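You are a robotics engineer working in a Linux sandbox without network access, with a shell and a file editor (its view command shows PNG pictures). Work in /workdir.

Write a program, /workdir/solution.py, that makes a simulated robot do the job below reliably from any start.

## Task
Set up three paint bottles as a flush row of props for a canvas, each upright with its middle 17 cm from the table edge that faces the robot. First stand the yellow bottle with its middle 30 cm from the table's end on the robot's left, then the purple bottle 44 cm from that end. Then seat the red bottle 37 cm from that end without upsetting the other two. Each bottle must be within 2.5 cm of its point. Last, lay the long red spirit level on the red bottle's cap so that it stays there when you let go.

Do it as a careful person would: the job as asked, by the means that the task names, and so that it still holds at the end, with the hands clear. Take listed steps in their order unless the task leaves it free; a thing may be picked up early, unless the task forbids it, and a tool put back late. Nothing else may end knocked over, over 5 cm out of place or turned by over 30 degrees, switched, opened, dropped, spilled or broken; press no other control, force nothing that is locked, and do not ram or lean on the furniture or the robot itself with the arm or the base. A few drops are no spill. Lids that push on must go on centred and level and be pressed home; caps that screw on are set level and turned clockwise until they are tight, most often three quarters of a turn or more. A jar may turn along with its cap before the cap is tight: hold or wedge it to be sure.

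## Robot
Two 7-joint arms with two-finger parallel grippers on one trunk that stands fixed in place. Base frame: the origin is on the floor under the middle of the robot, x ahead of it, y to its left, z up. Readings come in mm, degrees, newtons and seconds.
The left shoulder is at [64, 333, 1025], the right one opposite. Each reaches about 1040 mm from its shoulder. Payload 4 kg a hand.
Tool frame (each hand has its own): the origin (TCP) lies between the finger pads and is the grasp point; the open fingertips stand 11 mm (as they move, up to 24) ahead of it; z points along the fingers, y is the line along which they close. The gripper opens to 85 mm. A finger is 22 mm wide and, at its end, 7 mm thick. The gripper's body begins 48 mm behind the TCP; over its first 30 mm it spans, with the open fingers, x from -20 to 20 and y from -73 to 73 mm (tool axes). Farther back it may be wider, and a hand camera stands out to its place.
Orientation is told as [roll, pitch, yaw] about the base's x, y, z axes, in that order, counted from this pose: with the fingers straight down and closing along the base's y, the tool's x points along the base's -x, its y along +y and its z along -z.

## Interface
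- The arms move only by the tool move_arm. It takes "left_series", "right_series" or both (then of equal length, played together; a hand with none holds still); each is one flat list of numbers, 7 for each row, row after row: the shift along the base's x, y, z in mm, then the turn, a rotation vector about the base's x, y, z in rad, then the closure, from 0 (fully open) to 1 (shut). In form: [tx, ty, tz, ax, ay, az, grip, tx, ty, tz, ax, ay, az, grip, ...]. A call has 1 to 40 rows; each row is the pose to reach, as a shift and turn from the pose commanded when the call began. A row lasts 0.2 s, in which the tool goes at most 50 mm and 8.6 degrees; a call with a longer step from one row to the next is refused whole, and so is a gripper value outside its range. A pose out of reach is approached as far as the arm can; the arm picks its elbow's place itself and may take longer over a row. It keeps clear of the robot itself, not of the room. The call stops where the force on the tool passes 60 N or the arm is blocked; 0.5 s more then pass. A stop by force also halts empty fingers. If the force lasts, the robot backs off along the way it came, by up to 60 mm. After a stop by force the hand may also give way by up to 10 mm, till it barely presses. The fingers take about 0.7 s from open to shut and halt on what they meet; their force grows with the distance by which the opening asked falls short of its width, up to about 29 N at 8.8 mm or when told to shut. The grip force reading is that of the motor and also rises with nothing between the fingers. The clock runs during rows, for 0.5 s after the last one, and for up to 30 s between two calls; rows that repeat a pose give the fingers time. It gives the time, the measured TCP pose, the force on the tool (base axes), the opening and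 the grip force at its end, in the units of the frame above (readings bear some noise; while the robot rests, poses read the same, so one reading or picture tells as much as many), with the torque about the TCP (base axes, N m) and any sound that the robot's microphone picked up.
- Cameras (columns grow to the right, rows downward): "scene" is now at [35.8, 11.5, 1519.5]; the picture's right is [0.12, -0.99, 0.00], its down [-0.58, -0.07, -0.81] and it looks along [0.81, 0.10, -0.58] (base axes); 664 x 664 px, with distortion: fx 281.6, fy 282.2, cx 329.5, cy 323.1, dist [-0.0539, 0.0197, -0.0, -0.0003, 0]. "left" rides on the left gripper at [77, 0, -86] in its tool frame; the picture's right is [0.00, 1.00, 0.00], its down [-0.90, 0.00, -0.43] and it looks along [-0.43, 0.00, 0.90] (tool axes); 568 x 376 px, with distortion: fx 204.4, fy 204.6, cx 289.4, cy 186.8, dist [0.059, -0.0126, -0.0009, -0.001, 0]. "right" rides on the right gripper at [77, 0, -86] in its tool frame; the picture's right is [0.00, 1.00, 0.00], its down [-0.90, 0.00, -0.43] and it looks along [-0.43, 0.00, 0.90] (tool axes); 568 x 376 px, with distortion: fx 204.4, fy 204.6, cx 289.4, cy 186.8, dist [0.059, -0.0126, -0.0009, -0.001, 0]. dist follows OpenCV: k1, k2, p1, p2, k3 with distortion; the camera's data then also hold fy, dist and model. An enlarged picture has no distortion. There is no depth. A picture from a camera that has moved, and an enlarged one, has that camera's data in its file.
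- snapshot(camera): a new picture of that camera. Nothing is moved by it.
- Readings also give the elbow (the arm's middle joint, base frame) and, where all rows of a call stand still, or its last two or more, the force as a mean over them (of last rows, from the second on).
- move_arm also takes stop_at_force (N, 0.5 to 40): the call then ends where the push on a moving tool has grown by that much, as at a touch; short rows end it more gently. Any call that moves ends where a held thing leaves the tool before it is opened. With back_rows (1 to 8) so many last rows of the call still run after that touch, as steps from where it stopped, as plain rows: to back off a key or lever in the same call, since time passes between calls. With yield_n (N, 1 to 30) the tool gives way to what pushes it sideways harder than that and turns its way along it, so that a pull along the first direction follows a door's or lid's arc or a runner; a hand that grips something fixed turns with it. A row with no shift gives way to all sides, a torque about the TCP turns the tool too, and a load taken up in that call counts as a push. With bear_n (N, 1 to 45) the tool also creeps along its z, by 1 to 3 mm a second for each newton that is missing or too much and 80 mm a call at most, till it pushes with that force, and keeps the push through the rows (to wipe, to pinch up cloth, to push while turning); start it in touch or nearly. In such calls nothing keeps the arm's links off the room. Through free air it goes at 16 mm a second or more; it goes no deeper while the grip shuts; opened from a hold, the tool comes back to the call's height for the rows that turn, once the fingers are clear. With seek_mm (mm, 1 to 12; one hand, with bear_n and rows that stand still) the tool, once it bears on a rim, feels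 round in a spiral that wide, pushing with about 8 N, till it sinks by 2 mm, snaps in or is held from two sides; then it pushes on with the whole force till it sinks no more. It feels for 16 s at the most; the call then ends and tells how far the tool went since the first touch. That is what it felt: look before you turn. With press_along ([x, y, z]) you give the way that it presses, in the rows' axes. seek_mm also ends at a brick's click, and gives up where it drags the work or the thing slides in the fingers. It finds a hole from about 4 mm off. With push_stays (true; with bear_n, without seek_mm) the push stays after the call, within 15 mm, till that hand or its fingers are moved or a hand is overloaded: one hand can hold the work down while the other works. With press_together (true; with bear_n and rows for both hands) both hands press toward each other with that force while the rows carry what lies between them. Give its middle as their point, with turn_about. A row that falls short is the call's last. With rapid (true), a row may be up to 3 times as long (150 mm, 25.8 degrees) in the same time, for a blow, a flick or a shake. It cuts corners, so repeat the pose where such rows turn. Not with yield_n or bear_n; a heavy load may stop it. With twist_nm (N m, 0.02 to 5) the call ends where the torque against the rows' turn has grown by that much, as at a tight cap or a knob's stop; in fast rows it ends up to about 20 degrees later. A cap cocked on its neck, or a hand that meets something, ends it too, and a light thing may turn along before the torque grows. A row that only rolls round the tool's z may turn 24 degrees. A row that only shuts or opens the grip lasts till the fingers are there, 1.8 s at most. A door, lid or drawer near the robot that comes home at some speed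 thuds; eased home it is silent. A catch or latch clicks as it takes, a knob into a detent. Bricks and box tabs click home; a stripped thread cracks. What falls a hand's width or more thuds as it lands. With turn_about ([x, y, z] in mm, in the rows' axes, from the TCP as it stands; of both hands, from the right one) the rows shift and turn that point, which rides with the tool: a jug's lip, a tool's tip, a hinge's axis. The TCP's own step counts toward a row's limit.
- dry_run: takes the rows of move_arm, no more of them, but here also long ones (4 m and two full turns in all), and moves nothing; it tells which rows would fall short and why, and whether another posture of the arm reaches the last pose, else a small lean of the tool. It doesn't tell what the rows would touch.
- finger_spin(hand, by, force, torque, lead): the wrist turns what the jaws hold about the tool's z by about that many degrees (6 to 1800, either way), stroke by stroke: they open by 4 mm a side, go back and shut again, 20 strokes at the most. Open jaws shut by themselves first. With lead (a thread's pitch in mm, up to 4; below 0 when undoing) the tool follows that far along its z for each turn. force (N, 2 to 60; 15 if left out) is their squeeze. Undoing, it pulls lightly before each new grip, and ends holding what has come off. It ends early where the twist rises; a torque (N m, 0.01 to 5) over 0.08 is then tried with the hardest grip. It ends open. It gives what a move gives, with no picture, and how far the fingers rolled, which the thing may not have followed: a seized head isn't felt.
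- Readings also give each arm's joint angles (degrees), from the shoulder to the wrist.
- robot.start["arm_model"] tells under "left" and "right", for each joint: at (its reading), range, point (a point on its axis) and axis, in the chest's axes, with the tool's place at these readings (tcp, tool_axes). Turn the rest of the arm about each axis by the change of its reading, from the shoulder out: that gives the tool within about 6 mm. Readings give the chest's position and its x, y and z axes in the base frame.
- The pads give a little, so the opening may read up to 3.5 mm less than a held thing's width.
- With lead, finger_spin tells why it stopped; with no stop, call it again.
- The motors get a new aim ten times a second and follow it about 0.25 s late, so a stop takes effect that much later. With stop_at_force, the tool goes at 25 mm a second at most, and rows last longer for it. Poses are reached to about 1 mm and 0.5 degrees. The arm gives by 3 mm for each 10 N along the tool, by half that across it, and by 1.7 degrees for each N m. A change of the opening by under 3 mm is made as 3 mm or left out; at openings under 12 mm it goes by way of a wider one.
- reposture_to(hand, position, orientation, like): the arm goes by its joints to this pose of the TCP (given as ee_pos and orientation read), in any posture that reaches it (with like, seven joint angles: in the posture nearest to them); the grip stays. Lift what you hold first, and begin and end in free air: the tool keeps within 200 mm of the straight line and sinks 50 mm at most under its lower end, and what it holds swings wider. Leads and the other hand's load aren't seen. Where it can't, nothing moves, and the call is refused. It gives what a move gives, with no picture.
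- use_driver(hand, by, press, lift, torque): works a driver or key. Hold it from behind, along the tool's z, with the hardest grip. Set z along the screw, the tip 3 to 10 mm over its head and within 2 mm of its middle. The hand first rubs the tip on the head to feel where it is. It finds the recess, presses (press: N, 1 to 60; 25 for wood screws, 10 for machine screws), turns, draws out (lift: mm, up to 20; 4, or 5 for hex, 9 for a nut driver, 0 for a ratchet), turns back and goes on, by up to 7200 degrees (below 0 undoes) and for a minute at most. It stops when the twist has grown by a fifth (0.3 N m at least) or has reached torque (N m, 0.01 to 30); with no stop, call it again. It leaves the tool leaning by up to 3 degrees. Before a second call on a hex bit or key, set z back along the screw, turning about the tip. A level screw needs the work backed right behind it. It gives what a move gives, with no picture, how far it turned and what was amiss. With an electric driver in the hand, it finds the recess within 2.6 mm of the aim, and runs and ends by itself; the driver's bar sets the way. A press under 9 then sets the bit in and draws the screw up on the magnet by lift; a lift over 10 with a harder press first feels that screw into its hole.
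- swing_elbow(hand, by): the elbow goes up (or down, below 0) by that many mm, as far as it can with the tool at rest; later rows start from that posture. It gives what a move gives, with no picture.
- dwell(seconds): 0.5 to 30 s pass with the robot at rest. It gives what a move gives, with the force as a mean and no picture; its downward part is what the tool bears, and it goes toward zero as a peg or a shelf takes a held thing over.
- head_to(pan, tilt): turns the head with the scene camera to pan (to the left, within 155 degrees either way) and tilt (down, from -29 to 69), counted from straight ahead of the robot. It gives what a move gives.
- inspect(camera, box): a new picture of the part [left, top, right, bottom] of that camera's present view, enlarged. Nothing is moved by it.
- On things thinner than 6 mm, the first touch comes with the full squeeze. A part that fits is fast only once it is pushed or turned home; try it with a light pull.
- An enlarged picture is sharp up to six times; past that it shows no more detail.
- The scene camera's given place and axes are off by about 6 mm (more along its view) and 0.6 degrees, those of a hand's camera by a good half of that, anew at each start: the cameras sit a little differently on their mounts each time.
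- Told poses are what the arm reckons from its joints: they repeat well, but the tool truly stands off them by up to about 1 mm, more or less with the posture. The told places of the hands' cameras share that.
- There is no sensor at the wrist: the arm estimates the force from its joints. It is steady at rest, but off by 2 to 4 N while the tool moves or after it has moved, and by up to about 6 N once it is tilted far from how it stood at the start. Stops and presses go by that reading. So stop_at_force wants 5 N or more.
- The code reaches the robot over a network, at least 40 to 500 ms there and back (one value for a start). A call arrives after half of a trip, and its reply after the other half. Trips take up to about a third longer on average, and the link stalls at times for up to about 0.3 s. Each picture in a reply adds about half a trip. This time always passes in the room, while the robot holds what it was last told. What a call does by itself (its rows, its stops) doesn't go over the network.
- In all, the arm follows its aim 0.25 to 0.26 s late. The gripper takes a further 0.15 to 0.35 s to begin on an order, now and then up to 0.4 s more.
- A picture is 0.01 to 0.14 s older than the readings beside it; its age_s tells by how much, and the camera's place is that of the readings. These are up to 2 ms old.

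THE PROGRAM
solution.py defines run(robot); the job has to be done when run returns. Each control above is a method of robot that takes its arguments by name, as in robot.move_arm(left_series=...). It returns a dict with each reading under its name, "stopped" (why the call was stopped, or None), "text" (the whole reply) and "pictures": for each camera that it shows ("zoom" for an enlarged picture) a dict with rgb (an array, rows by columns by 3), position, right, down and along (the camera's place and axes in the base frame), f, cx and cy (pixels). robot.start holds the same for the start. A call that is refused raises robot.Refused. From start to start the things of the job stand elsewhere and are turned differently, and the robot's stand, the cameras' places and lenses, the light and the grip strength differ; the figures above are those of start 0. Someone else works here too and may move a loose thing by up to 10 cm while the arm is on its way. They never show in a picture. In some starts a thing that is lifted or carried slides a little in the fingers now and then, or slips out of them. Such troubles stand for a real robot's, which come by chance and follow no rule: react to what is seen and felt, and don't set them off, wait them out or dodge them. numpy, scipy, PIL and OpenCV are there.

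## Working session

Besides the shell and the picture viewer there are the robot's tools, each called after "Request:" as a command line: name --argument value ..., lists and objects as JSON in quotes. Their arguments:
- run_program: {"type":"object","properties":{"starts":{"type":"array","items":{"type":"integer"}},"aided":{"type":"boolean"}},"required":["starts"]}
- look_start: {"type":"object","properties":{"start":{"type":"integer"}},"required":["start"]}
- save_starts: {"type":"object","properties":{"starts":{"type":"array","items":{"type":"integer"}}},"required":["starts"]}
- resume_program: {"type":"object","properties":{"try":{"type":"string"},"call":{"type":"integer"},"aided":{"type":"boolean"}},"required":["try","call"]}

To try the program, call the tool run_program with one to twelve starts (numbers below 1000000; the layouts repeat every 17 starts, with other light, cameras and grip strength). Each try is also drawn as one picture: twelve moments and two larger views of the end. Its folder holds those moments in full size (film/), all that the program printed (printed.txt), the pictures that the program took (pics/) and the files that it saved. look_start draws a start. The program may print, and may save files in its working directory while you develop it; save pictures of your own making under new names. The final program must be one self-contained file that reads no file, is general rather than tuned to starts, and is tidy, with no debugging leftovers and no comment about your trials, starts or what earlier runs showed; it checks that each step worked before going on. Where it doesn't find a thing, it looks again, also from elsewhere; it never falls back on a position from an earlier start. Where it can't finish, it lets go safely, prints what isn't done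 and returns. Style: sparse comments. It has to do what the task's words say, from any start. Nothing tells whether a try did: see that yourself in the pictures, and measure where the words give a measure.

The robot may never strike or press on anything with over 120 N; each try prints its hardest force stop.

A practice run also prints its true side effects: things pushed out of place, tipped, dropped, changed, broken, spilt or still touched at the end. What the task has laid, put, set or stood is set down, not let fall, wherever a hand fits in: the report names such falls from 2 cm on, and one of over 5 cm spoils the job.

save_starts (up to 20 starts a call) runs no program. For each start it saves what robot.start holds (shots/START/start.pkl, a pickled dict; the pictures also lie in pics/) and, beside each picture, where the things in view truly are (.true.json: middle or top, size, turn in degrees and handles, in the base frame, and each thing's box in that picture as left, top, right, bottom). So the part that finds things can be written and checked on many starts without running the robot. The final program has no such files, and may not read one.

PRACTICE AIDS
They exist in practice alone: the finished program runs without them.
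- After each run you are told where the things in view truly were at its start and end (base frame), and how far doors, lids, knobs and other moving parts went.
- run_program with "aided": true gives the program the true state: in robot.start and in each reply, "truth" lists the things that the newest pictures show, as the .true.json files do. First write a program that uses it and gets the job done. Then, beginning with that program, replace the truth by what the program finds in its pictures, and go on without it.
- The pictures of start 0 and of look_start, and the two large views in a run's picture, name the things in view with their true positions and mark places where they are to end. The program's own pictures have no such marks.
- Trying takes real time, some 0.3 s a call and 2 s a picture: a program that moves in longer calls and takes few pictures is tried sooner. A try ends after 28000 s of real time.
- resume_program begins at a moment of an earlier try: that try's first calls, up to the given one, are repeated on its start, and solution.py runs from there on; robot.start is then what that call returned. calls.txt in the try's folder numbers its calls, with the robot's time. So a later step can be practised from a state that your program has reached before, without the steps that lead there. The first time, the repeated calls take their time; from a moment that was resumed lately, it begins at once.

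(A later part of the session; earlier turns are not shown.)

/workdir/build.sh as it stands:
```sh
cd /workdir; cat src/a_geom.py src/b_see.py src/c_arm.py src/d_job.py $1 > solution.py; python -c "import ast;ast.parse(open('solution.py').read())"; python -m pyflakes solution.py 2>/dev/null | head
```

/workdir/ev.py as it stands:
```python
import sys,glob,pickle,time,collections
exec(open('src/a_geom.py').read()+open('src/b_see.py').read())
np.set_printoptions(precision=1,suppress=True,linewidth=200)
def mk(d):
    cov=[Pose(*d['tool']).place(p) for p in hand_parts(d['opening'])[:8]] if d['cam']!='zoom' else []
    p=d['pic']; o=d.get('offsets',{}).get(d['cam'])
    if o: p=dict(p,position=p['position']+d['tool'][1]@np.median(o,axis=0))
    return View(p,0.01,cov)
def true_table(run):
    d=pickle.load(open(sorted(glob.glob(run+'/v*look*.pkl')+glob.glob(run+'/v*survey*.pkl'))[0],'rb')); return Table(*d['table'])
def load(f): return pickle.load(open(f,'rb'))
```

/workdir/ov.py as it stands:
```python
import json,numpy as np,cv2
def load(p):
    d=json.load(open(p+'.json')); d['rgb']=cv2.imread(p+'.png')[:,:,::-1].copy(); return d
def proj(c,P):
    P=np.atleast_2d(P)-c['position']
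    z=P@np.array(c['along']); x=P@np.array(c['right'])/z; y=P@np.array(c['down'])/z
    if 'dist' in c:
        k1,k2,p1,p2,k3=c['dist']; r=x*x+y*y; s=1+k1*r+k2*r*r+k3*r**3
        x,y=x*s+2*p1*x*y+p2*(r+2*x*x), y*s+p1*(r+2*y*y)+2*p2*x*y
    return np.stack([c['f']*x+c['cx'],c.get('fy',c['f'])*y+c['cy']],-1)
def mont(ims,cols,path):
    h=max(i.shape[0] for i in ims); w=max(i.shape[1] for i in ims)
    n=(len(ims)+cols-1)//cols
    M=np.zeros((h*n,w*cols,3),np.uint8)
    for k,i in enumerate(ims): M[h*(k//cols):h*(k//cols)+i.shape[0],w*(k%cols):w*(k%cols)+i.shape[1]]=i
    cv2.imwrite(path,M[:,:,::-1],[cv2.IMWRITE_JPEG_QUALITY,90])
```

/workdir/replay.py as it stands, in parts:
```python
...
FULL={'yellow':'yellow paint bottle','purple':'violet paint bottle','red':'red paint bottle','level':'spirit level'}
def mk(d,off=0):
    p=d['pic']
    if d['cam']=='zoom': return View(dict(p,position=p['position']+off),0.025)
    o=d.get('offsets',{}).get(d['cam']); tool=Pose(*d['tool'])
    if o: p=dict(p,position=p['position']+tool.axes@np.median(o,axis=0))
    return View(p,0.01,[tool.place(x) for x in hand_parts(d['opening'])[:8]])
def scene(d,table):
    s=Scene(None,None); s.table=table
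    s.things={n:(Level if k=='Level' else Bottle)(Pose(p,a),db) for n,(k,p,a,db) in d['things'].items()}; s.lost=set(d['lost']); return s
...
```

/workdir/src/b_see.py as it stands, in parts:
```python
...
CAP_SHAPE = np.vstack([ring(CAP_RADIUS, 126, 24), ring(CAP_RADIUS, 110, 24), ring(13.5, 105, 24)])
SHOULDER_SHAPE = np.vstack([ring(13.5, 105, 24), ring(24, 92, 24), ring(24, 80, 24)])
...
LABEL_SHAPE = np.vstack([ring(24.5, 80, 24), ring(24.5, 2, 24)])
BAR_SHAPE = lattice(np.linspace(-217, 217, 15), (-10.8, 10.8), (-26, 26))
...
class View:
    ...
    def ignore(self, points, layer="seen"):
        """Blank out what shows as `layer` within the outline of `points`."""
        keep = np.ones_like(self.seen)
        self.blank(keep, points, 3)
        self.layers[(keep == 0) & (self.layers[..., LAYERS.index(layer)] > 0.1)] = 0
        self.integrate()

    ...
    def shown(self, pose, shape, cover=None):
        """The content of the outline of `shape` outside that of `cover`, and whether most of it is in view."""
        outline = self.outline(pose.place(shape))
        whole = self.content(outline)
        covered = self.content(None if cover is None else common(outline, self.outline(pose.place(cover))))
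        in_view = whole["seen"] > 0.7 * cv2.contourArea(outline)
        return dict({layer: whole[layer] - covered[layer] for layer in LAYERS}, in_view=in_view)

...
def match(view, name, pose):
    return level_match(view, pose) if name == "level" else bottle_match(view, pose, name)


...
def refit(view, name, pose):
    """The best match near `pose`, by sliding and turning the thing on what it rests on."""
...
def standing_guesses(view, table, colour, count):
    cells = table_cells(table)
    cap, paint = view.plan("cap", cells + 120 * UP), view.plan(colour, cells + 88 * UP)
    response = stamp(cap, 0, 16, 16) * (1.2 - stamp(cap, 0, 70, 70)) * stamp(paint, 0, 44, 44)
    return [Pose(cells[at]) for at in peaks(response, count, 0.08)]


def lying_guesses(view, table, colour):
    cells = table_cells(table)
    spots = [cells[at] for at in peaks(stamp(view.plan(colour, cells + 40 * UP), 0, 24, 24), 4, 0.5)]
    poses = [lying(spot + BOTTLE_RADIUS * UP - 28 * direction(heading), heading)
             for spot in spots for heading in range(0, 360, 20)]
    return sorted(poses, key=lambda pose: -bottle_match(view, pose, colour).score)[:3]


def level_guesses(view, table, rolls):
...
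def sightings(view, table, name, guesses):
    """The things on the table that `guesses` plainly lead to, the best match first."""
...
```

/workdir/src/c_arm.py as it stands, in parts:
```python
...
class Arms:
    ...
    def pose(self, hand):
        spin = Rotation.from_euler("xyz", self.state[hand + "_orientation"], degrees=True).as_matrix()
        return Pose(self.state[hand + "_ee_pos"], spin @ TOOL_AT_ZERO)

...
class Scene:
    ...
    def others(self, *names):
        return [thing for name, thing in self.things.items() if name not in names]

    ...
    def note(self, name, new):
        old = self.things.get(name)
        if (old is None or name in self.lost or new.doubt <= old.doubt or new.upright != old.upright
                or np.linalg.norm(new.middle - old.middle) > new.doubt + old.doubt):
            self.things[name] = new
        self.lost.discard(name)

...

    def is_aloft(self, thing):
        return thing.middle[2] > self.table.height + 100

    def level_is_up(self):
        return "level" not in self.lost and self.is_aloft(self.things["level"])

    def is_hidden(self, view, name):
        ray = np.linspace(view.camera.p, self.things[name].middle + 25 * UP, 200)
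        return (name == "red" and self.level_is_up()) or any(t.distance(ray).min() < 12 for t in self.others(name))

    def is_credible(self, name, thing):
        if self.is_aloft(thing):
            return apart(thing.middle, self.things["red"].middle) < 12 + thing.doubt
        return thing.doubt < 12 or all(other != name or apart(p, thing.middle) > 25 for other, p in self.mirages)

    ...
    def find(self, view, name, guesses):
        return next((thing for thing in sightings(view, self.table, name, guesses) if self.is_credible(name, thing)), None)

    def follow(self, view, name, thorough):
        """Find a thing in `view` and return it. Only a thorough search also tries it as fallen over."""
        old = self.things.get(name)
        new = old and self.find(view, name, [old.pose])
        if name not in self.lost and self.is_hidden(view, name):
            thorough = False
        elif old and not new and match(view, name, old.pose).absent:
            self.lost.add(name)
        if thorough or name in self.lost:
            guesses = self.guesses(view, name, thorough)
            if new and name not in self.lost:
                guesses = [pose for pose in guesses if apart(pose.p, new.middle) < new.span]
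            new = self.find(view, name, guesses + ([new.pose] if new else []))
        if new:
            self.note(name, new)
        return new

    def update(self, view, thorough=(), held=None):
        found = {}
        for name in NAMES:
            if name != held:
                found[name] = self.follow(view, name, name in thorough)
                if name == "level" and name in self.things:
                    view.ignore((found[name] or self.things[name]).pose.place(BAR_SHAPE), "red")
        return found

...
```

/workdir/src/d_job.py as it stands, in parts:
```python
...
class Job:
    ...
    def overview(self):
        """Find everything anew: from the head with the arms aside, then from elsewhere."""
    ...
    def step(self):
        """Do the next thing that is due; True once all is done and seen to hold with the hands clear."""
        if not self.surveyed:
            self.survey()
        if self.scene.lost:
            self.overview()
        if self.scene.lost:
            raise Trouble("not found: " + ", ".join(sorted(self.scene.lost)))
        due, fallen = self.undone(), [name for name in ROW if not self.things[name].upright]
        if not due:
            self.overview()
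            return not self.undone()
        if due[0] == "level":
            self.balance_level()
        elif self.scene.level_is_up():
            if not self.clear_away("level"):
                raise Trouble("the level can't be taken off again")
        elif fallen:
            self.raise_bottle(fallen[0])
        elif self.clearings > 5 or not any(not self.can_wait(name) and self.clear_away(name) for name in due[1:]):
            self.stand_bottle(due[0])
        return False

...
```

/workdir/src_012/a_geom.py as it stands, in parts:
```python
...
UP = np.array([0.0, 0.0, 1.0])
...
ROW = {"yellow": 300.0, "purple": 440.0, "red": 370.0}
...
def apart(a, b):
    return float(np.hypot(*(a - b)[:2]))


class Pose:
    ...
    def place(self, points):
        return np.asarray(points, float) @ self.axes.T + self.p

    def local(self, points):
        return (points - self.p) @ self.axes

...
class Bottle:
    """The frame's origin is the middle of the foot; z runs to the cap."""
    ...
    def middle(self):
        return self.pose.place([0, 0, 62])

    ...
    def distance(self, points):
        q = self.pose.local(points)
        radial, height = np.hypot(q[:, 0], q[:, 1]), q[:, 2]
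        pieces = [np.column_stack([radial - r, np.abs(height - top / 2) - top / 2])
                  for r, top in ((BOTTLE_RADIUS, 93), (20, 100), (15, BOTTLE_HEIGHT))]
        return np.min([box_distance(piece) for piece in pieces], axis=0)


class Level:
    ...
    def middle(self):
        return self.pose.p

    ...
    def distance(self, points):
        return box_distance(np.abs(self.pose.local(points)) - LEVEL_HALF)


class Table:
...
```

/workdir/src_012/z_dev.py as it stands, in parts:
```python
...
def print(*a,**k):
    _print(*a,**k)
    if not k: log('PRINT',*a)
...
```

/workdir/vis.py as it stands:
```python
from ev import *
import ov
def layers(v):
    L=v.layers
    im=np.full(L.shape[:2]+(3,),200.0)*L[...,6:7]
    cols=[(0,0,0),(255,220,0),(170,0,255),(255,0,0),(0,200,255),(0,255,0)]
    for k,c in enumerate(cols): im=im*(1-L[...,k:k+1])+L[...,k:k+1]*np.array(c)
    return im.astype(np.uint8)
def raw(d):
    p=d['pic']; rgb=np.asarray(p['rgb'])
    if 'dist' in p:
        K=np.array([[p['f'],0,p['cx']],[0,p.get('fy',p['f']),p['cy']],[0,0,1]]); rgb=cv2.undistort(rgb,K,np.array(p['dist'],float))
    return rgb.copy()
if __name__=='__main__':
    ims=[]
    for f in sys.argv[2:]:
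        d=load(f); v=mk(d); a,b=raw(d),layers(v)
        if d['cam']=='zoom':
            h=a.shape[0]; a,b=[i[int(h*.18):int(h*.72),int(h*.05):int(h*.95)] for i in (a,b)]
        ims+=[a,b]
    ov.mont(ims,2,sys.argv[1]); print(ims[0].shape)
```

```bash
cd /workdir; python - <<'E'
def sub(f,a,b,n=1):
    s=open(f).read(); assert s.count(a)>=1,(f,a); assert n!=1 or s.count(a)==1,(f,a,s.count(a)); open(f,'w').write(s.replace(a,b))
B,C,D='src/b_see.py','src/c_arm.py','src/d_job.py'
s=open(C).read()
a=s.index('    def is_aloft'); b=s.index('    def is_credible')
s=s[:a]+'''    def is_aloft(self, thing):
        return thing is not None and thing.middle[2] > self.table.height + 100

    def level_is_up(self):
        return "level" not in self.lost and self.is_aloft(self.things["level"])

    def is_hidden(self, view, name):
        if name == "red" and self.is_aloft(self.things.get("level")):
            return True
        ray = np.linspace(view.camera.p, self.things[name].middle + 25 * UP, 200)
        return any(thing.distance(ray).min() < 12 for thing in self.others(name))

'''+s[b:]
a=s.index('    def follow'); b=s.index('    def update')
s=s[:a]+'''    def follow(self, view, name, thorough):
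        """Find a thing in `view` and return it. Only a thorough search also tries it as fallen over."""
        old = self.things.get(name)
        new = old and self.find(view, name, [old.pose])
        hidden = name not in self.lost and self.is_hidden(view, name)
        gone = old and not new and not hidden and match(view, name, old.pose).absent
        if gone:
            self.lost.add(name)
        # From one viewpoint, the level on the cap can pass for one that lies farther off on the table.
        if (thorough or name in self.lost) and not hidden and (gone or not self.is_aloft(old)):
            guesses = self.guesses(view, name, thorough)
            if new and name not in self.lost:
                guesses = [pose for pose in guesses if apart(pose.p, new.middle) < new.span]
            new = self.find(view, name, guesses + ([new.pose] if new else []))
        if new:
            self.note(name, new)
        return new

'''+s[b:]
open(C,'w').write(s)
sub(D,'''        if not due:
            self.overview()''','''        if not due:
            self.scene.lost.add("level")
            self.overview()''')
E
cat > t6.py <<'E'
from replay import *
import ov
for run,lo in (('012_start30',126),('007_start0',0)):
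  for f in sorted(glob.glob(f'runs/{run}/v*.pkl'))[:200]:
    d=pickle.load(open(f,'rb'))
    if int(re.search(r'/v(\d+)',f)[1])<lo or int(re.search(r'/v(\d+)',f)[1])>lo+45 and lo: continue
    T={t['name']:t for t in d['truth'] or []}
    ly=[n for n in ROW if FULL[n] in T and T[FULL[n]]['tilt']>60]
    if not ly: continue
    table=Table(*d['table']); v=mk(d,np.array([6,-16,0]) if lo else 0)
    if FULL['level'] in T:
        L=sightings(v,table,'level',level_guesses(v,table,(0,90,-90)))
        if L: v.ignore(L[0].pose.place(BAR_SHAPE),'red')
    for n in ly:
        t0=time.time(); G=standing_guesses(v,table,n,3)+lying_guesses(v,table,n); S=sightings(v,table,n,G)
        print(f[5:],d['cam'],n,T[FULL[n]]['centre'],[(t.middle-T[FULL[n]]['centre'],t.upright) for t in S[:1]],round(time.time()-t0,1))
        if not S:
            for g in G[-3:]:
                g=refit(v,n,g); cf=g.local(v.camera.p)[2]>90; cap=v.shown(g,CAP_SHAPE,None if cf else SHOULDER_SHAPE); rim=v.shown(g,SHOULDER_SHAPE,CAP_SHAPE if cf else LABEL_SHAPE)
                print('       ',Bottle(g).middle-T[FULL[n]]['centre'],round(match(v,n,g).score),'cap',round(cap['cap']),round(cap['seen']),cap['in_view'],'rim',round(rim[n]),round(rim['seen']))
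E
python t6.py
```

```text
012_start30/v130.pkl zoom red [773.0, 234.0, 924.0] [(array([ 4., -0.,  0.]), np.False_)] 0.3
012_start30/v132.pkl zoom red [773.0, 234.0, 924.0] [] 0.0
012_start30/v134.pkl zoom red [773.0, 234.0, 924.0] [] 0.2
        [-3.  2.  0.] 237 cap 34 118 True rim 96 108
        [-3.  1.  0.] 237 cap 34 118 True rim 96 108
        [-31.   4.   0.] 290 cap 1 293 True rim 405 421
012_start30/v136.pkl zoom red [773.0, 234.0, 924.0] [(array([ 4., -1.,  0.]), np.False_)] 0.3
012_start30/v138.pkl left red [773.0, 234.0, 924.0] [(array([-153., -250.,   38.]), np.True_)] 0.3
012_start30/v140.pkl left red [773.0, 234.0, 924.0] [] 0.3
        [-117. -277.    0.] 658 cap 1 -3 False rim 420 419
        [-117. -277.    0.] 658 cap 1 -2 False rim 421 421
        [ -97. -276.    0.] 579 cap 18 212 True rim 374 374
012_start30/v144.pkl right red [773.0, 234.0, 924.0] [(array([-167., -271.,    0.]), np.False_)] 0.3
012_start30/v146.pkl right red [773.0, 234.0, 924.0] [] 0.0
012_start30/v150.pkl zoom red [773.0, 234.0, 924.0] [(array([ 4., -0.,  0.]), np.False_)] 0.3
012_start30/v152.pkl zoom red [773.0, 234.0, 924.0] [] 0.0
012_start30/v154.pkl zoom red [773.0, 234.0, 924.0] [] 0.3
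        [-4.  1.  0.] 235 cap 33 118 True rim 95 108
        [-4.  1.  0.] 235 cap 33 118 True rim 94 108
        [-31.   4.   0.] 289 cap 1 292 True rim 404 421
012_start30/v156.pkl zoom red [773.0, 234.0, 924.0] [(array([ 5., -1.,  0.]), np.False_)] 0.3
012_start30/v158.pkl left red [773.0, 234.0, 924.0] [(array([-152., -253.,   38.]), np.True_)] 0.3
012_start30/v160.pkl left red [773.0, 234.0, 924.0] [] 0.3
        [-118. -278.    0.] 654 cap 1 -11 False rim 406 405
        [-117. -277.    0.] 655 cap 0 0 False rim 420 419
        [-118. -278.    0.] 654 cap 1 -12 False rim 407 405
012_start30/v164.pkl right red [773.0, 234.0, 924.0] [(array([-166., -270.,    0.]), np.False_)] 0.3
012_start30/v166.pkl right red [773.0, 234.0, 924.0] [] 0.0
012_start30/v171.pkl zoom red [773.0, 234.0, 924.0] [(array([ 3., -0.,  0.]), np.False_)] 0.3
007_start0/v132.pkl zoom purple [711.0, -121.0, 924.0] [(array([12., -6.,  0.]), np.False_)] 0.3
007_start0/v132.pkl zoom red [673.0, -13.0, 924.0] [(array([10., -8.,  0.]), np.False_)] 0.2
007_start0/v135.pkl right purple [711.0, -121.0, 924.0] [] 0.2
        [ 1. 38.  0.] 1342 cap 350 1021 True rim 1492 1734
        [ 1. 38.  0.] 1342 cap 349 1020 True rim 1493 1733
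        [ 1. 37.  0.] 1342 cap 340 1021 True rim 1498 1735
007_start0/v135.pkl right red [673.0, -13.0, 924.0] [(array([-5.,  1.,  0.]), np.False_)] 0.2
007_start0/v141.pkl left purple [711.0, -121.0, 924.0] [] 0.2
        [11. 39.  0.] 1249 cap 376 1062 True rim 1495 1798
        [11. 39.  0.] 1248 cap 375 1063 True rim 1496 1799
        [10. 39.  0.] 1248 cap 372 1063 True rim 1493 1799
007_start0/v141.pkl left red [673.0, -13.0, 924.0] [(array([4., 0., 0.]), np.False_)] 0.3
007_start0/v144.pkl left purple [711.0, -121.0, 924.0] [] 0.2
        [13. 42.  0.] 1953 cap 571 1642 True rim 2467 2835
        [13. 42.  0.] 1954 cap 568 1645 True rim 2472 2838
        [16. 46.  0.] 1962 cap 583 1624 True rim 2450 2819
007_start0/v144.pkl left red [673.0, -13.0, 924.0] [(array([4., 1., 0.]), np.False_)] 0.2
007_start0/v147.pkl left purple [711.0, -121.0, 924.0] [] 0.2
        [10. 38.  0.] 1366 cap 397 1109 True rim 1589 1898
        [10. 38.  0.] 1366 cap 400 1111 True rim 1588 1899
        [10. 38.  0.] 1367 cap 397 1110 True rim 1587 1899
007_start0/v147.pkl left red [673.0, -13.0, 924.0] [(array([4., 1., 0.]), np.False_)] 0.3
007_start0/v150.pkl left purple [711.0, -121.0, 924.0] [(array([17., 48.,  0.]), np.False_)] 0.2
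007_start0/v150.pkl left red [673.0, -13.0, 924.0] [(array([4., 2., 0.]), np.False_)] 0.3
007_start0/v156.pkl left purple [711.0, -121.0, 924.0] [] 0.2
        [10. 39.  0.] 1407 cap 414 1128 True rim 1626 1929
        [10. 39.  0.] 1407 cap 414 1128 True rim 1627 1929
        [10. 39.  0.] 1407 cap 410 1127 True rim 1625 1929
007_start0/v156.pkl left red [673.0, -13.0, 924.0] [(array([4., 1., 0.]), np.False_)] 0.2
007_start0/v159.pkl left purple [711.0, -121.0, 924.0] [] 0.2
        [ 9. 37.  0.] 1235 cap 332 1013 True rim 1443 1724
        [10. 37.  0.] 1235 cap 333 1012 True rim 1445 1724
        [ 9. 37.  0.] 1235 cap 332 1012 True rim 1443 1724
007_start0/v159.pkl left red [673.0, -13.0, 924.0] [(array([4., 1., 0.]), np.False_)] 0.3
007_start0/v162.pkl left purple [711.0, -121.0, 924.0] [] 0.2
        [12. 42.  0.] 1943 cap 577 1606 True rim 2402 2786
        [12. 42.  0.] 1943 cap 574 1607 True rim 2407 2788
        [11. 41.  0.] 1942 cap 571 1609 True rim 2411 2790
007_start0/v162.pkl left red [673.0, -13.0, 924.0] [(array([4., 1., 0.]), np.False_)] 0.3
007_start0/v165.pkl left purple [711.0, -121.0, 924.0] [] 0.0
007_start0/v165.pkl left red [673.0, -13.0, 924.0] [] 0.2
        [14. 28.  0.] 2792 cap 37 2143 True rim 4099 4491
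        [14. 28.  0.] 2792 cap 37 2142 True rim 4100 4491
        [14. 28.  0.] 2791 cap 38 2144 True rim 4102 4494
007_start0/v167.pkl left purple [711.0, -121.0, 924.0] [] 0.2
        [ -5. 111.   0.] 1019 cap 1 22 False rim 1026 1285
        [ -5. 111.   0.] 1020 cap 1 19 False rim 1016 1271
        [ -5. 111.   0.] 1020 cap 1 17 False rim 1011 1265
007_start0/v167.pkl left red [673.0, -13.0, 924.0] [] 0.3
        [5. 2. 0.] 2476 cap 217 453 False rim 1469 1520
        [14. 28.  0.] 2460 cap 25 1661 True rim 3051 3402
        [5. 3. 0.] 2477 cap 212 467 False rim 1496 1527
007_start0/v176.pkl zoom purple [711.0, -121.0, 924.0] [(array([ 33., -43.,   0.]), np.False_)] 0.2
007_start0/v176.pkl zoom red [673.0, -13.0, 924.0] [(array([10., -8.,  0.]), np.False_)] 0.2
007_start0/v179.pkl right purple [711.0, -121.0, 924.0] [] 0.2
        [ 0. 37.  0.] 1321 cap 342 1010 True rim 1475 1723
        [ 0. 37.  0.] 1320 cap 331 1011 True rim 1483 1724
        [-0. 37.  0.] 1321 cap 339 1009 True rim 1472 1721
007_start0/v179.pkl right red [673.0, -13.0, 924.0] [(array([-5.,  1.,  0.]), np.False_)] 0.3
007_start0/v185.pkl left purple [711.0, -121.0, 924.0] [] 0.2
        [10. 37.  0.] 1215 cap 344 1044 True rim 1466 1774
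        [ 9. 37.  0.] 1216 cap 341 1041 True rim 1465 1773
        [ 9. 37.  0.] 1215 cap 341 1041 True rim 1463 1773
007_start0/v185.pkl left red [673.0, -13.0, 924.0] [(array([4., 0., 0.]), np.False_)] 0.3
007_start0/v188.pkl left purple [711.0, -121.0, 924.0] [] 0.2
        [12. 42.  0.] 1945 cap 575 1612 True rim 2415 2793
        [12. 42.  0.] 1945 cap 577 1611 True rim 2410 2791
        [13. 41.  0.] 1945 cap 565 1615 True rim 2428 2797
007_start0/v188.pkl left red [673.0, -13.0, 924.0] [(array([4., 1., 0.]), np.False_)] 0.3
007_start0/v191.pkl left purple [711.0, -121.0, 924.0] [] 0.0
007_start0/v191.pkl left red [673.0, -13.0, 924.0] [] 0.2
        [14. 28.  0.] 2845 cap 34 2176 True rim 4179 4536
        [14. 28.  0.] 2846 cap 34 2176 True rim 4175 4534
        [14. 28.  0.] 2845 cap 34 2177 True rim 4178 4536
007_start0/v193.pkl left purple [711.0, -121.0, 924.0] [] 0.3
        [ -6. 112.   0.] 984 cap 1 19 False rim 1002 1268
        [ -6. 112.   0.] 984 cap 1 18 False rim 998 1263
        [ -6. 112.   0.] 983 cap 1 17 False rim 989 1251
007_start0/v193.pkl left red [673.0, -13.0, 924.0] [] 0.3
        [5. 3. 0.] 2442 cap 186 432 False rim 1444 1480
        [14. 28.  0.] 2500 cap 29 1696 True rim 3129 3458
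        [5. 3. 0.] 2441 cap 183 427 False rim 1446 1479
007_start0/v202.pkl zoom purple [711.0, -121.0, 924.0] [(array([ 33., -43.,   0.]), np.False_)] 0.3
007_start0/v202.pkl zoom red [673.0, -13.0, 924.0] [(array([11., -9.,  0.]), np.False_)] 0.2
007_start0/v205.pkl right purple [711.0, -121.0, 924.0] [] 0.2
        [-1. 37.  0.] 1345 cap 351 1005 True rim 1474 1720
        [ 0. 36.  0.] 1347 cap 331 1010 True rim 1494 1723
        [-0. 37.  0.] 1348 cap 342 1007 True rim 1486 1721
007_start0/v205.pkl right red [673.0, -13.0, 924.0] [(array([-5.,  2.,  0.]), np.False_)] 0.3
007_start0/v211.pkl left purple [711.0, -121.0, 924.0] [] 0.2
        [ 9. 38.  0.] 1207 cap 342 1029 True rim 1442 1743
        [ 9. 38.  0.] 1207 cap 343 1028 True rim 1441 1742
        [ 9. 38.  0.] 1207 cap 339 1029 True rim 1443 1743
007_start0/v211.pkl left red [673.0, -13.0, 924.0] [(array([4., 1., 0.]), np.False_)] 0.3
007_start0/v214.pkl left purple [711.0, -121.0, 924.0] [] 0.2
        [12. 42.  0.] 1921 cap 569 1597 True rim 2388 2762
        [13. 42.  0.] 1921 cap 562 1600 True rim 2397 2765
        [12. 42.  0.] 1921 cap 564 1598 True rim 2393 2764
007_start0/v214.pkl left red [673.0, -13.0, 924.0] [(array([4., 1., 0.]), np.False_)] 0.3
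007_start0/v217.pkl left purple [711.0, -121.0, 924.0] [] 0.0
007_start0/v217.pkl left red [673.0, -13.0, 924.0] [] 0.2
        [14. 28.  0.] 2883 cap 39 2192 True rim 4235 4590
        [14. 28.  0.] 2883 cap 39 2193 True rim 4234 4589
        [14. 28.  0.] 2884 cap 38 2192 True rim 4241 4591
007_start0/v219.pkl left purple [711.0, -121.0, 924.0] [] 0.3
        [ -6. 113.   0.] 942 cap 1 11 False rim 980 1262
        [ -7. 114.   0.] 943 cap 1 19 False rim 1009 1301
        [ -6. 113.   0.] 943 cap 1 13 False rim 984 1267
007_start0/v219.pkl left red [673.0, -13.0, 924.0] [] 0.3
        [5. 3. 0.] 2425 cap 162 392 False rim 1439 1459
        [14. 28.  0.] 2496 cap 28 1703 True rim 3147 3477
        [5. 3. 0.] 2423 cap 164 392 False rim 1432 1458
007_start0/v228.pkl zoom purple [711.0, -121.0, 924.0] [(array([12., -6.,  0.]), np.False_)] 0.2
007_start0/v228.pkl zoom red [673.0, -13.0, 924.0] [(array([10., -8.,  0.]), np.False_)] 0.3
007_start0/v231.pkl right purple [711.0, -121.0, 924.0] [] 0.2
        [-0. 37.  0.] 1319 cap 329 995 True rim 1462 1692
        [-0. 36.  0.] 1320 cap 329 996 True rim 1462 1693
        [-0. 36.  0.] 1320 cap 328 996 True rim 1463 1693
007_start0/v231.pkl right red [673.0, -13.0, 924.0] [(array([-5.,  1.,  0.]), np.False_)] 0.2
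007_start0/v237.pkl left purple [711.0, -121.0, 924.0] [] 0.2
        [10. 38.  0.] 1201 cap 347 1030 True rim 1440 1745
        [10. 38.  0.] 1201 cap 345 1030 True rim 1441 1744
        [10. 38.  0.] 1201 cap 346 1031 True rim 1441 1745
007_start0/v237.pkl left red [673.0, -13.0, 924.0] [(array([4., 1., 0.]), np.False_)] 0.2
007_start0/v240.pkl left purple [711.0, -121.0, 924.0] [] 0.2
        [12. 42.  0.] 1977 cap 584 1653 True rim 2487 2876
        [12. 42.  0.] 1977 cap 584 1654 True rim 2488 2876
        [12. 42.  0.] 1976 cap 580 1655 True rim 2494 2878
007_start0/v240.pkl left red [673.0, -13.0, 924.0] [(array([4., 1., 0.]), np.False_)] 0.3
007_start0/v243.pkl left purple [711.0, -121.0, 924.0] [] 0.0
007_start0/v243.pkl left red [673.0, -13.0, 924.0] [] 0.2
        [14. 28.  0.] 2863 cap 44 2187 True rim 4188 4538
        [14. 28.  0.] 2864 cap 44 2185 True rim 4189 4536
        [14. 28.  0.] 2864 cap 43 2184 True rim 4189 4536
007_start0/v245.pkl left purple [711.0, -121.0, 924.0] [] 0.2
        [ -6. 113.   0.] 933 cap 1 17 False rim 971 1244
        [ -6. 113.   0.] 933 cap 0 12 False rim 963 1233
        [19. 45.  0.] 1417 cap 696 1502 False rim 1572 1696
007_start0/v245.pkl left red [673.0, -13.0, 924.0] [] 0.2
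        [5. 3. 0.] 2393 cap 173 395 False rim 1386 1411
        [14. 28.  0.] 2502 cap 31 1700 True rim 3146 3441
        [14. 28.  0.] 2501 cap 31 1699 True rim 3143 3439
007_start0/v254.pkl zoom purple [711.0, -121.0, 924.0] [(array([12., -6.,  0.]), np.False_)] 0.3
007_start0/v254.pkl zoom red [673.0, -13.0, 924.0] [(array([10., -8.,  0.]), np.False_)] 0.2
007_start0/v257.pkl right purple [711.0, -121.0, 924.0] [] 0.2
        [-0. 37.  0.] 1316 cap 341 1000 True rim 1455 1700
        [-0. 37.  0.] 1317 cap 337 1001 True rim 1459 1700
        [-0. 37.  0.] 1317 cap 332 1001 True rim 1458 1699
007_start0/v257.pkl right red [673.0, -13.0, 924.0] [(array([-5.,  1.,  0.]), np.False_)] 0.3
007_start0/v263.pkl left purple [711.0, -121.0, 924.0] [] 0.2
        [10. 38.  0.] 1230 cap 354 1033 True rim 1456 1754
        [ 9. 39.  0.] 1230 cap 354 1032 True rim 1453 1753
        [10. 39.  0.] 1230 cap 355 1032 True rim 1454 1753
007_start0/v263.pkl left red [673.0, -13.0, 924.0] [(array([4., 0., 0.]), np.False_)] 0.3
007_start0/v266.pkl left purple [711.0, -121.0, 924.0] [] 0.2
        [13. 41.  0.] 1919 cap 553 1600 True rim 2400 2756
        [12. 42.  0.] 1919 cap 563 1596 True rim 2386 2751
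        [12. 42.  0.] 1919 cap 562 1598 True rim 2388 2752
007_start0/v266.pkl left red [673.0, -13.0, 924.0] [(array([4., 1., 0.]), np.False_)] 0.3
007_start0/v269.pkl left purple [711.0, -121.0, 924.0] [] 0.0
007_start0/v269.pkl left red [673.0, -13.0, 924.0] [] 0.2
        [14. 28.  0.] 2887 cap 41 2195 True rim 4235 4570
        [14. 28.  0.] 2886 cap 40 2192 True rim 4227 4566
        [14. 28.  0.] 2887 cap 40 2194 True rim 4230 4567
007_start0/v271.pkl left purple [711.0, -121.0, 924.0] [] 0.2
        [ -6. 114.   0.] 928 cap 1 20 False rim 982 1264
        [ -6. 114.   0.] 928 cap 1 17 False rim 972 1251
        [ -7. 113.   0.] 929 cap 2 12 False rim 960 1238
007_start0/v271.pkl left red [673.0, -13.0, 924.0] [] 0.3
        [5. 3. 0.] 2388 cap 158 390 False rim 1406 1432
        [14. 28.  0.] 2485 cap 28 1682 True rim 3113 3420
        [14. 28.  0.] 2484 cap 28 1681 True rim 3110 3419
007_start0/v280.pkl zoom purple [711.0, -121.0, 924.0] [(array([ 33., -42.,   0.]), np.False_)] 0.2
007_start0/v280.pkl zoom red [673.0, -13.0, 924.0] [(array([10., -8.,  0.]), np.False_)] 0.2
007_start0/v283.pkl right purple [711.0, -121.0, 924.0] [] 0.2
        [-0. 37.  0.] 1324 cap 345 1005 True rim 1470 1711
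        [ 0. 36.  0.] 1323 cap 336 1006 True rim 1477 1712
        [-0. 36.  0.] 1323 cap 333 1006 True rim 1476 1712
007_start0/v283.pkl right red [673.0, -13.0, 924.0] [(array([-5.,  1.,  0.]), np.False_)] 0.3
007_start0/v289.pkl left purple [711.0, -121.0, 924.0] [] 0.2
        [ 9. 39.  0.] 1201 cap 352 1035 True rim 1444 1754
        [10. 38.  0.] 1202 cap 342 1037 True rim 1457 1756
        [11. 38.  0.] 1202 cap 346 1038 True rim 1458 1758
007_start0/v289.pkl left red [673.0, -13.0, 924.0] [(array([4., 1., 0.]), np.False_)] 0.3
007_start0/v292.pkl left purple [711.0, -121.0, 924.0] [] 0.2
        [12. 42.  0.] 1949 cap 572 1634 True rim 2450 2826
        [13. 42.  0.] 1950 cap 571 1633 True rim 2450 2825
        [13. 41.  0.] 1950 cap 565 1635 True rim 2459 2828
007_start0/v292.pkl left red [673.0, -13.0, 924.0] [(array([4., 1., 0.]), np.False_)] 0.3
007_start0/v295.pkl left purple [711.0, -121.0, 924.0] [] 0.0
007_start0/v295.pkl left red [673.0, -13.0, 924.0] [] 0.2
        [14. 28.  0.] 2917 cap 43 2213 True rim 4266 4593
        [14. 28.  0.] 2916 cap 41 2209 True rim 4262 4588
        [14. 28.  0.] 2918 cap 43 2214 True rim 4270 4595
007_start0/v297.pkl left purple [711.0, -121.0, 924.0] [] 0.2
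        [ -6. 114.   0.] 885 cap 1 12 False rim 948 1242
        [ -7. 114.   0.] 884 cap 0 12 False rim 948 1244
        [ -7. 114.   0.] 884 cap 0 9 False rim 944 1237
007_start0/v297.pkl left red [673.0, -13.0, 924.0] [] 0.2
        [14. 28.  0.] 2505 cap 34 1713 True rim 3175 3471
        [5. 3. 0.] 2349 cap 141 350 False rim 1344 1372
        [14. 28.  0.] 2506 cap 34 1715 True rim 3178 3471
007_start0/v306.pkl zoom purple [711.0, -121.0, 924.0] [(array([ 33., -43.,   0.]), np.False_)] 0.2
007_start0/v306.pkl zoom red [673.0, -13.0, 924.0] [(array([10., -8.,  0.]), np.False_)] 0.2
007_start0/v309.pkl right purple [711.0, -121.0, 924.0] [] 0.2
        [ 0. 37.  0.] 1338 cap 348 1018 True rim 1493 1738
        [ 0. 37.  0.] 1338 cap 352 1017 True rim 1491 1736
        [ 0. 37.  0.] 1339 cap 348 1018 True rim 1494 1738
007_start0/v309.pkl right red [673.0, -13.0, 924.0] [(array([-5.,  1.,  0.]), np.False_)] 0.3
007_start0/v315.pkl left purple [711.0, -121.0, 924.0] [] 0.2
        [10. 38.  0.] 1208 cap 354 1046 True rim 1463 1777
        [10. 39.  0.] 1208 cap 354 1045 True rim 1462 1777
        [10. 39.  0.] 1207 cap 356 1047 True rim 1461 1778
007_start0/v315.pkl left red [673.0, -13.0, 924.0] [(array([4., 0., 0.]), np.False_)] 0.2
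007_start0/v318.pkl left purple [711.0, -121.0, 924.0] [] 0.2
        [13. 42.  0.] 1977 cap 584 1660 True rim 2500 2880
        [12. 42.  0.] 1977 cap 584 1661 True rim 2500 2880
        [12. 41.  0.] 1977 cap 577 1662 True rim 2510 2885
007_start0/v318.pkl left red [673.0, -13.0, 924.0] [(array([4., 1., 0.]), np.False_)] 0.3
007_start0/v321.pkl left purple [711.0, -121.0, 924.0] [] 0.0
007_start0/v321.pkl left red [673.0, -13.0, 924.0] [] 0.2
        [14. 28.  0.] 2902 cap 44 2201 True rim 4232 4545
        [14. 28.  0.] 2902 cap 44 2201 True rim 4233 4545
        [14. 28.  0.] 2902 cap 43 2198 True rim 4230 4542
007_start0/v323.pkl left purple [711.0, -121.0, 924.0] [] 0.2
        [ -6. 115.   0.] 882 cap 1 14 False rim 942 1232
        [ -7. 115.   0.] 883 cap 1 13 False rim 947 1240
        [ -6. 115.   0.] 883 cap 0 13 False rim 945 1237
007_start0/v323.pkl left red [673.0, -13.0, 924.0] [] 0.3
        [14. 28.  0.] 2514 cap 30 1722 True rim 3196 3479
        [5. 4. 0.] 2342 cap 143 345 False rim 1315 1345
        [14. 28.  0.] 2513 cap 31 1724 True rim 3196 3481
007_start0/v332.pkl zoom purple [711.0, -121.0, 924.0] [(array([12., -6.,  0.]), np.False_)] 0.3
007_start0/v332.pkl zoom red [673.0, -13.0, 924.0] [(array([10., -8.,  0.]), np.False_)] 0.3
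007_start0/v335.pkl right purple [711.0, -121.0, 924.0] [] 0.2
        [-0. 38.  0.] 1345 cap 370 1018 True rim 1480 1735
        [-0. 37.  0.] 1346 cap 357 1019 True rim 1489 1736
        [-0. 38.  0.] 1344 cap 368 1018 True rim 1478 1735
007_start0/v335.pkl right red [673.0, -13.0, 924.0] [(array([-5.,  1.,  0.]), np.False_)] 0.3
007_start0/v341.pkl left purple [711.0, -121.0, 924.0] [] 0.2
        [10. 39.  0.] 1214 cap 358 1047 True rim 1463 1778
        [10. 38.  0.] 1213 cap 354 1048 True rim 1466 1779
        [10. 39.  0.] 1213 cap 358 1046 True rim 1465 1777
007_start0/v341.pkl left red [673.0, -13.0, 924.0] [(array([4., 1., 0.]), np.False_)] 0.3
007_start0/v344.pkl left purple [711.0, -121.0, 924.0] [(array([18., 48.,  0.]), np.False_)] 0.2
007_start0/v344.pkl left red [673.0, -13.0, 924.0] [(array([4., 1., 0.]), np.False_)] 0.3
007_start0/v347.pkl left purple [711.0, -121.0, 924.0] [] 0.0
007_start0/v347.pkl left red [673.0, -13.0, 924.0] [] 0.2
        [14. 28.  0.] 2933 cap 44 2224 True rim 4291 4602
        [14. 28.  0.] 2934 cap 43 2219 True rim 4284 4598
        [14. 28.  0.] 2934 cap 44 2220 True rim 4287 4599
007_start0/v349.pkl left purple [711.0, -121.0, 924.0] [] 0.2
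        [ -7. 115.   0.] 857 cap 1 7 False rim 920 1218
        [ -7. 116.   0.] 857 cap 0 12 False rim 943 1250
        [ -7. 115.   0.] 857 cap 1 13 False rim 937 1241
007_start0/v349.pkl left red [673.0, -13.0, 924.0] [] 0.3
        [14. 28.  0.] 2525 cap 32 1736 True rim 3228 3505
        [14. 28.  0.] 2523 cap 33 1738 True rim 3231 3507
        [5. 4. 0.] 2308 cap 121 327 False rim 1294 1315
007_start0/v358.pkl zoom purple [711.0, -121.0, 924.0] [(array([12., -6.,  0.]), np.False_)] 0.2
007_start0/v358.pkl zoom red [673.0, -13.0, 924.0] [(array([10., -8.,  0.]), np.False_)] 0.2
007_start0/v361.pkl right purple [711.0, -121.0, 924.0] [] 0.2
        [ 1. 37.  0.] 1346 cap 350 1017 True rim 1493 1732
        [ 1. 37.  0.] 1346 cap 353 1016 True rim 1493 1733
        [ 0. 37.  0.] 1347 cap 361 1015 True rim 1485 1730
007_start0/v361.pkl right red [673.0, -13.0, 924.0] [(array([-5.,  1.,  0.]), np.False_)] 0.3
007_start0/v367.pkl left purple [711.0, -121.0, 924.0] [] 0.2
        [10. 38.  0.] 1220 cap 347 1036 True rim 1457 1753
        [10. 38.  0.] 1220 cap 349 1036 True rim 1458 1753
        [10. 38.  0.] 1220 cap 353 1036 True rim 1454 1753
007_start0/v367.pkl left red [673.0, -13.0, 924.0] [(array([4., 0., 0.]), np.False_)] 0.3
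007_start0/v370.pkl left purple [711.0, -121.0, 924.0] [] 0.2
        [13. 42.  0.] 1977 cap 579 1660 True rim 2503 2875
        [12. 42.  0.] 1978 cap 577 1661 True rim 2508 2880
        [15. 43.  0.] 1973 cap 573 1658 True rim 2500 2868
007_start0/v370.pkl left red [673.0, -13.0, 924.0] [(array([4., 1., 0.]), np.False_)] 0.3
007_start0/v373.pkl left purple [711.0, -121.0, 924.0] [] 0.0
007_start0/v373.pkl left red [673.0, -13.0, 924.0] [] 0.2
        [14. 28.  0.] 2914 cap 48 2200 True rim 4242 4543
        [14. 28.  0.] 2915 cap 49 2203 True rim 4249 4548
        [14. 28.  0.] 2914 cap 49 2206 True rim 4244 4546
007_start0/v375.pkl left purple [711.0, -121.0, 924.0] [] 0.2
        [ -6. 116.   0.] 863 cap 1 12 False rim 937 1234
        [ -6. 115.   0.] 862 cap 1 14 False rim 930 1226
        [ -7. 116.   0.] 863 cap 1 11 False rim 936 1234
007_start0/v375.pkl left red [673.0, -13.0, 924.0] [] 0.2
        [14. 28.  0.] 2517 cap 28 1723 True rim 3205 3474
        [14. 28.  0.] 2518 cap 31 1724 True rim 3210 3477
        [5. 4. 0.] 2314 cap 131 337 False rim 1303 1325
007_start0/v384.pkl zoom purple [711.0, -121.0, 924.0] [(array([12., -6.,  0.]), np.False_)] 0.3
007_start0/v384.pkl zoom red [673.0, -13.0, 924.0] [(array([10., -8.,  0.]), np.False_)] 0.2
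007_start0/v387.pkl right purple [711.0, -121.0, 924.0] [] 0.2
        [ 1. 37.  0.] 1333 cap 357 1017 True rim 1487 1735
        [ 1. 37.  0.] 1333 cap 354 1018 True rim 1487 1735
        [ 0. 36.  0.] 1332 cap 339 1019 True rim 1494 1734
007_start0/v387.pkl right red [673.0, -13.0, 924.0] [(array([-5.,  1.,  0.]), np.False_)] 0.3
007_start0/v393.pkl left purple [711.0, -121.0, 924.0] [] 0.2
        [10. 38.  0.] 1215 cap 346 1036 True rim 1460 1754
        [10. 38.  0.] 1215 cap 353 1036 True rim 1452 1753
        [10. 38.  0.] 1215 cap 352 1035 True rim 1454 1753
007_start0/v393.pkl left red [673.0, -13.0, 924.0] [(array([4., 1., 0.]), np.False_)] 0.2
007_start0/v396.pkl left purple [711.0, -121.0, 924.0] [] 0.2
        [13. 42.  0.] 1925 cap 570 1631 True rim 2435 2815
        [12. 42.  0.] 1925 cap 566 1632 True rim 2441 2818
        [16. 46.  0.] 1931 cap 579 1612 True rim 2417 2796
007_start0/v396.pkl left red [673.0, -13.0, 924.0] [(array([4., 1., 0.]), np.False_)] 0.3
007_start0/v399.pkl left purple [711.0, -121.0, 924.0] [] 0.0
007_start0/v399.pkl left red [673.0, -13.0, 924.0] [] 0.2
        [14. 29.  0.] 2950 cap 48 2222 True rim 4318 4630
        [14. 29.  0.] 2950 cap 48 2222 True rim 4319 4630
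        [14. 29.  0.] 2950 cap 48 2222 True rim 4318 4630
007_start0/v401.pkl left purple [711.0, -121.0, 924.0] [] 0.2
        [ -7. 117.   0.] 791 cap 1 6 False rim 913 1250
        [ -7. 117.   0.] 791 cap 1 7 False rim 918 1257
        [  5. 116.   0.] 665 cap 148 486 False rim 1057 1605
007_start0/v401.pkl left red [673.0, -13.0, 924.0] [] 0.2
        [14. 28.  0.] 2495 cap 28 1722 True rim 3225 3501
        [14. 28.  0.] 2495 cap 28 1720 True rim 3223 3500
        [5. 4. 0.] 2250 cap 98 279 False rim 1235 1271
```

```bash
cd /workdir; python vis.py v/a.jpg runs/007_start0/v141.pkl runs/007_start0/v144.pkl runs/007_start0/v167.pkl
```

```text
(376, 568, 3)
```

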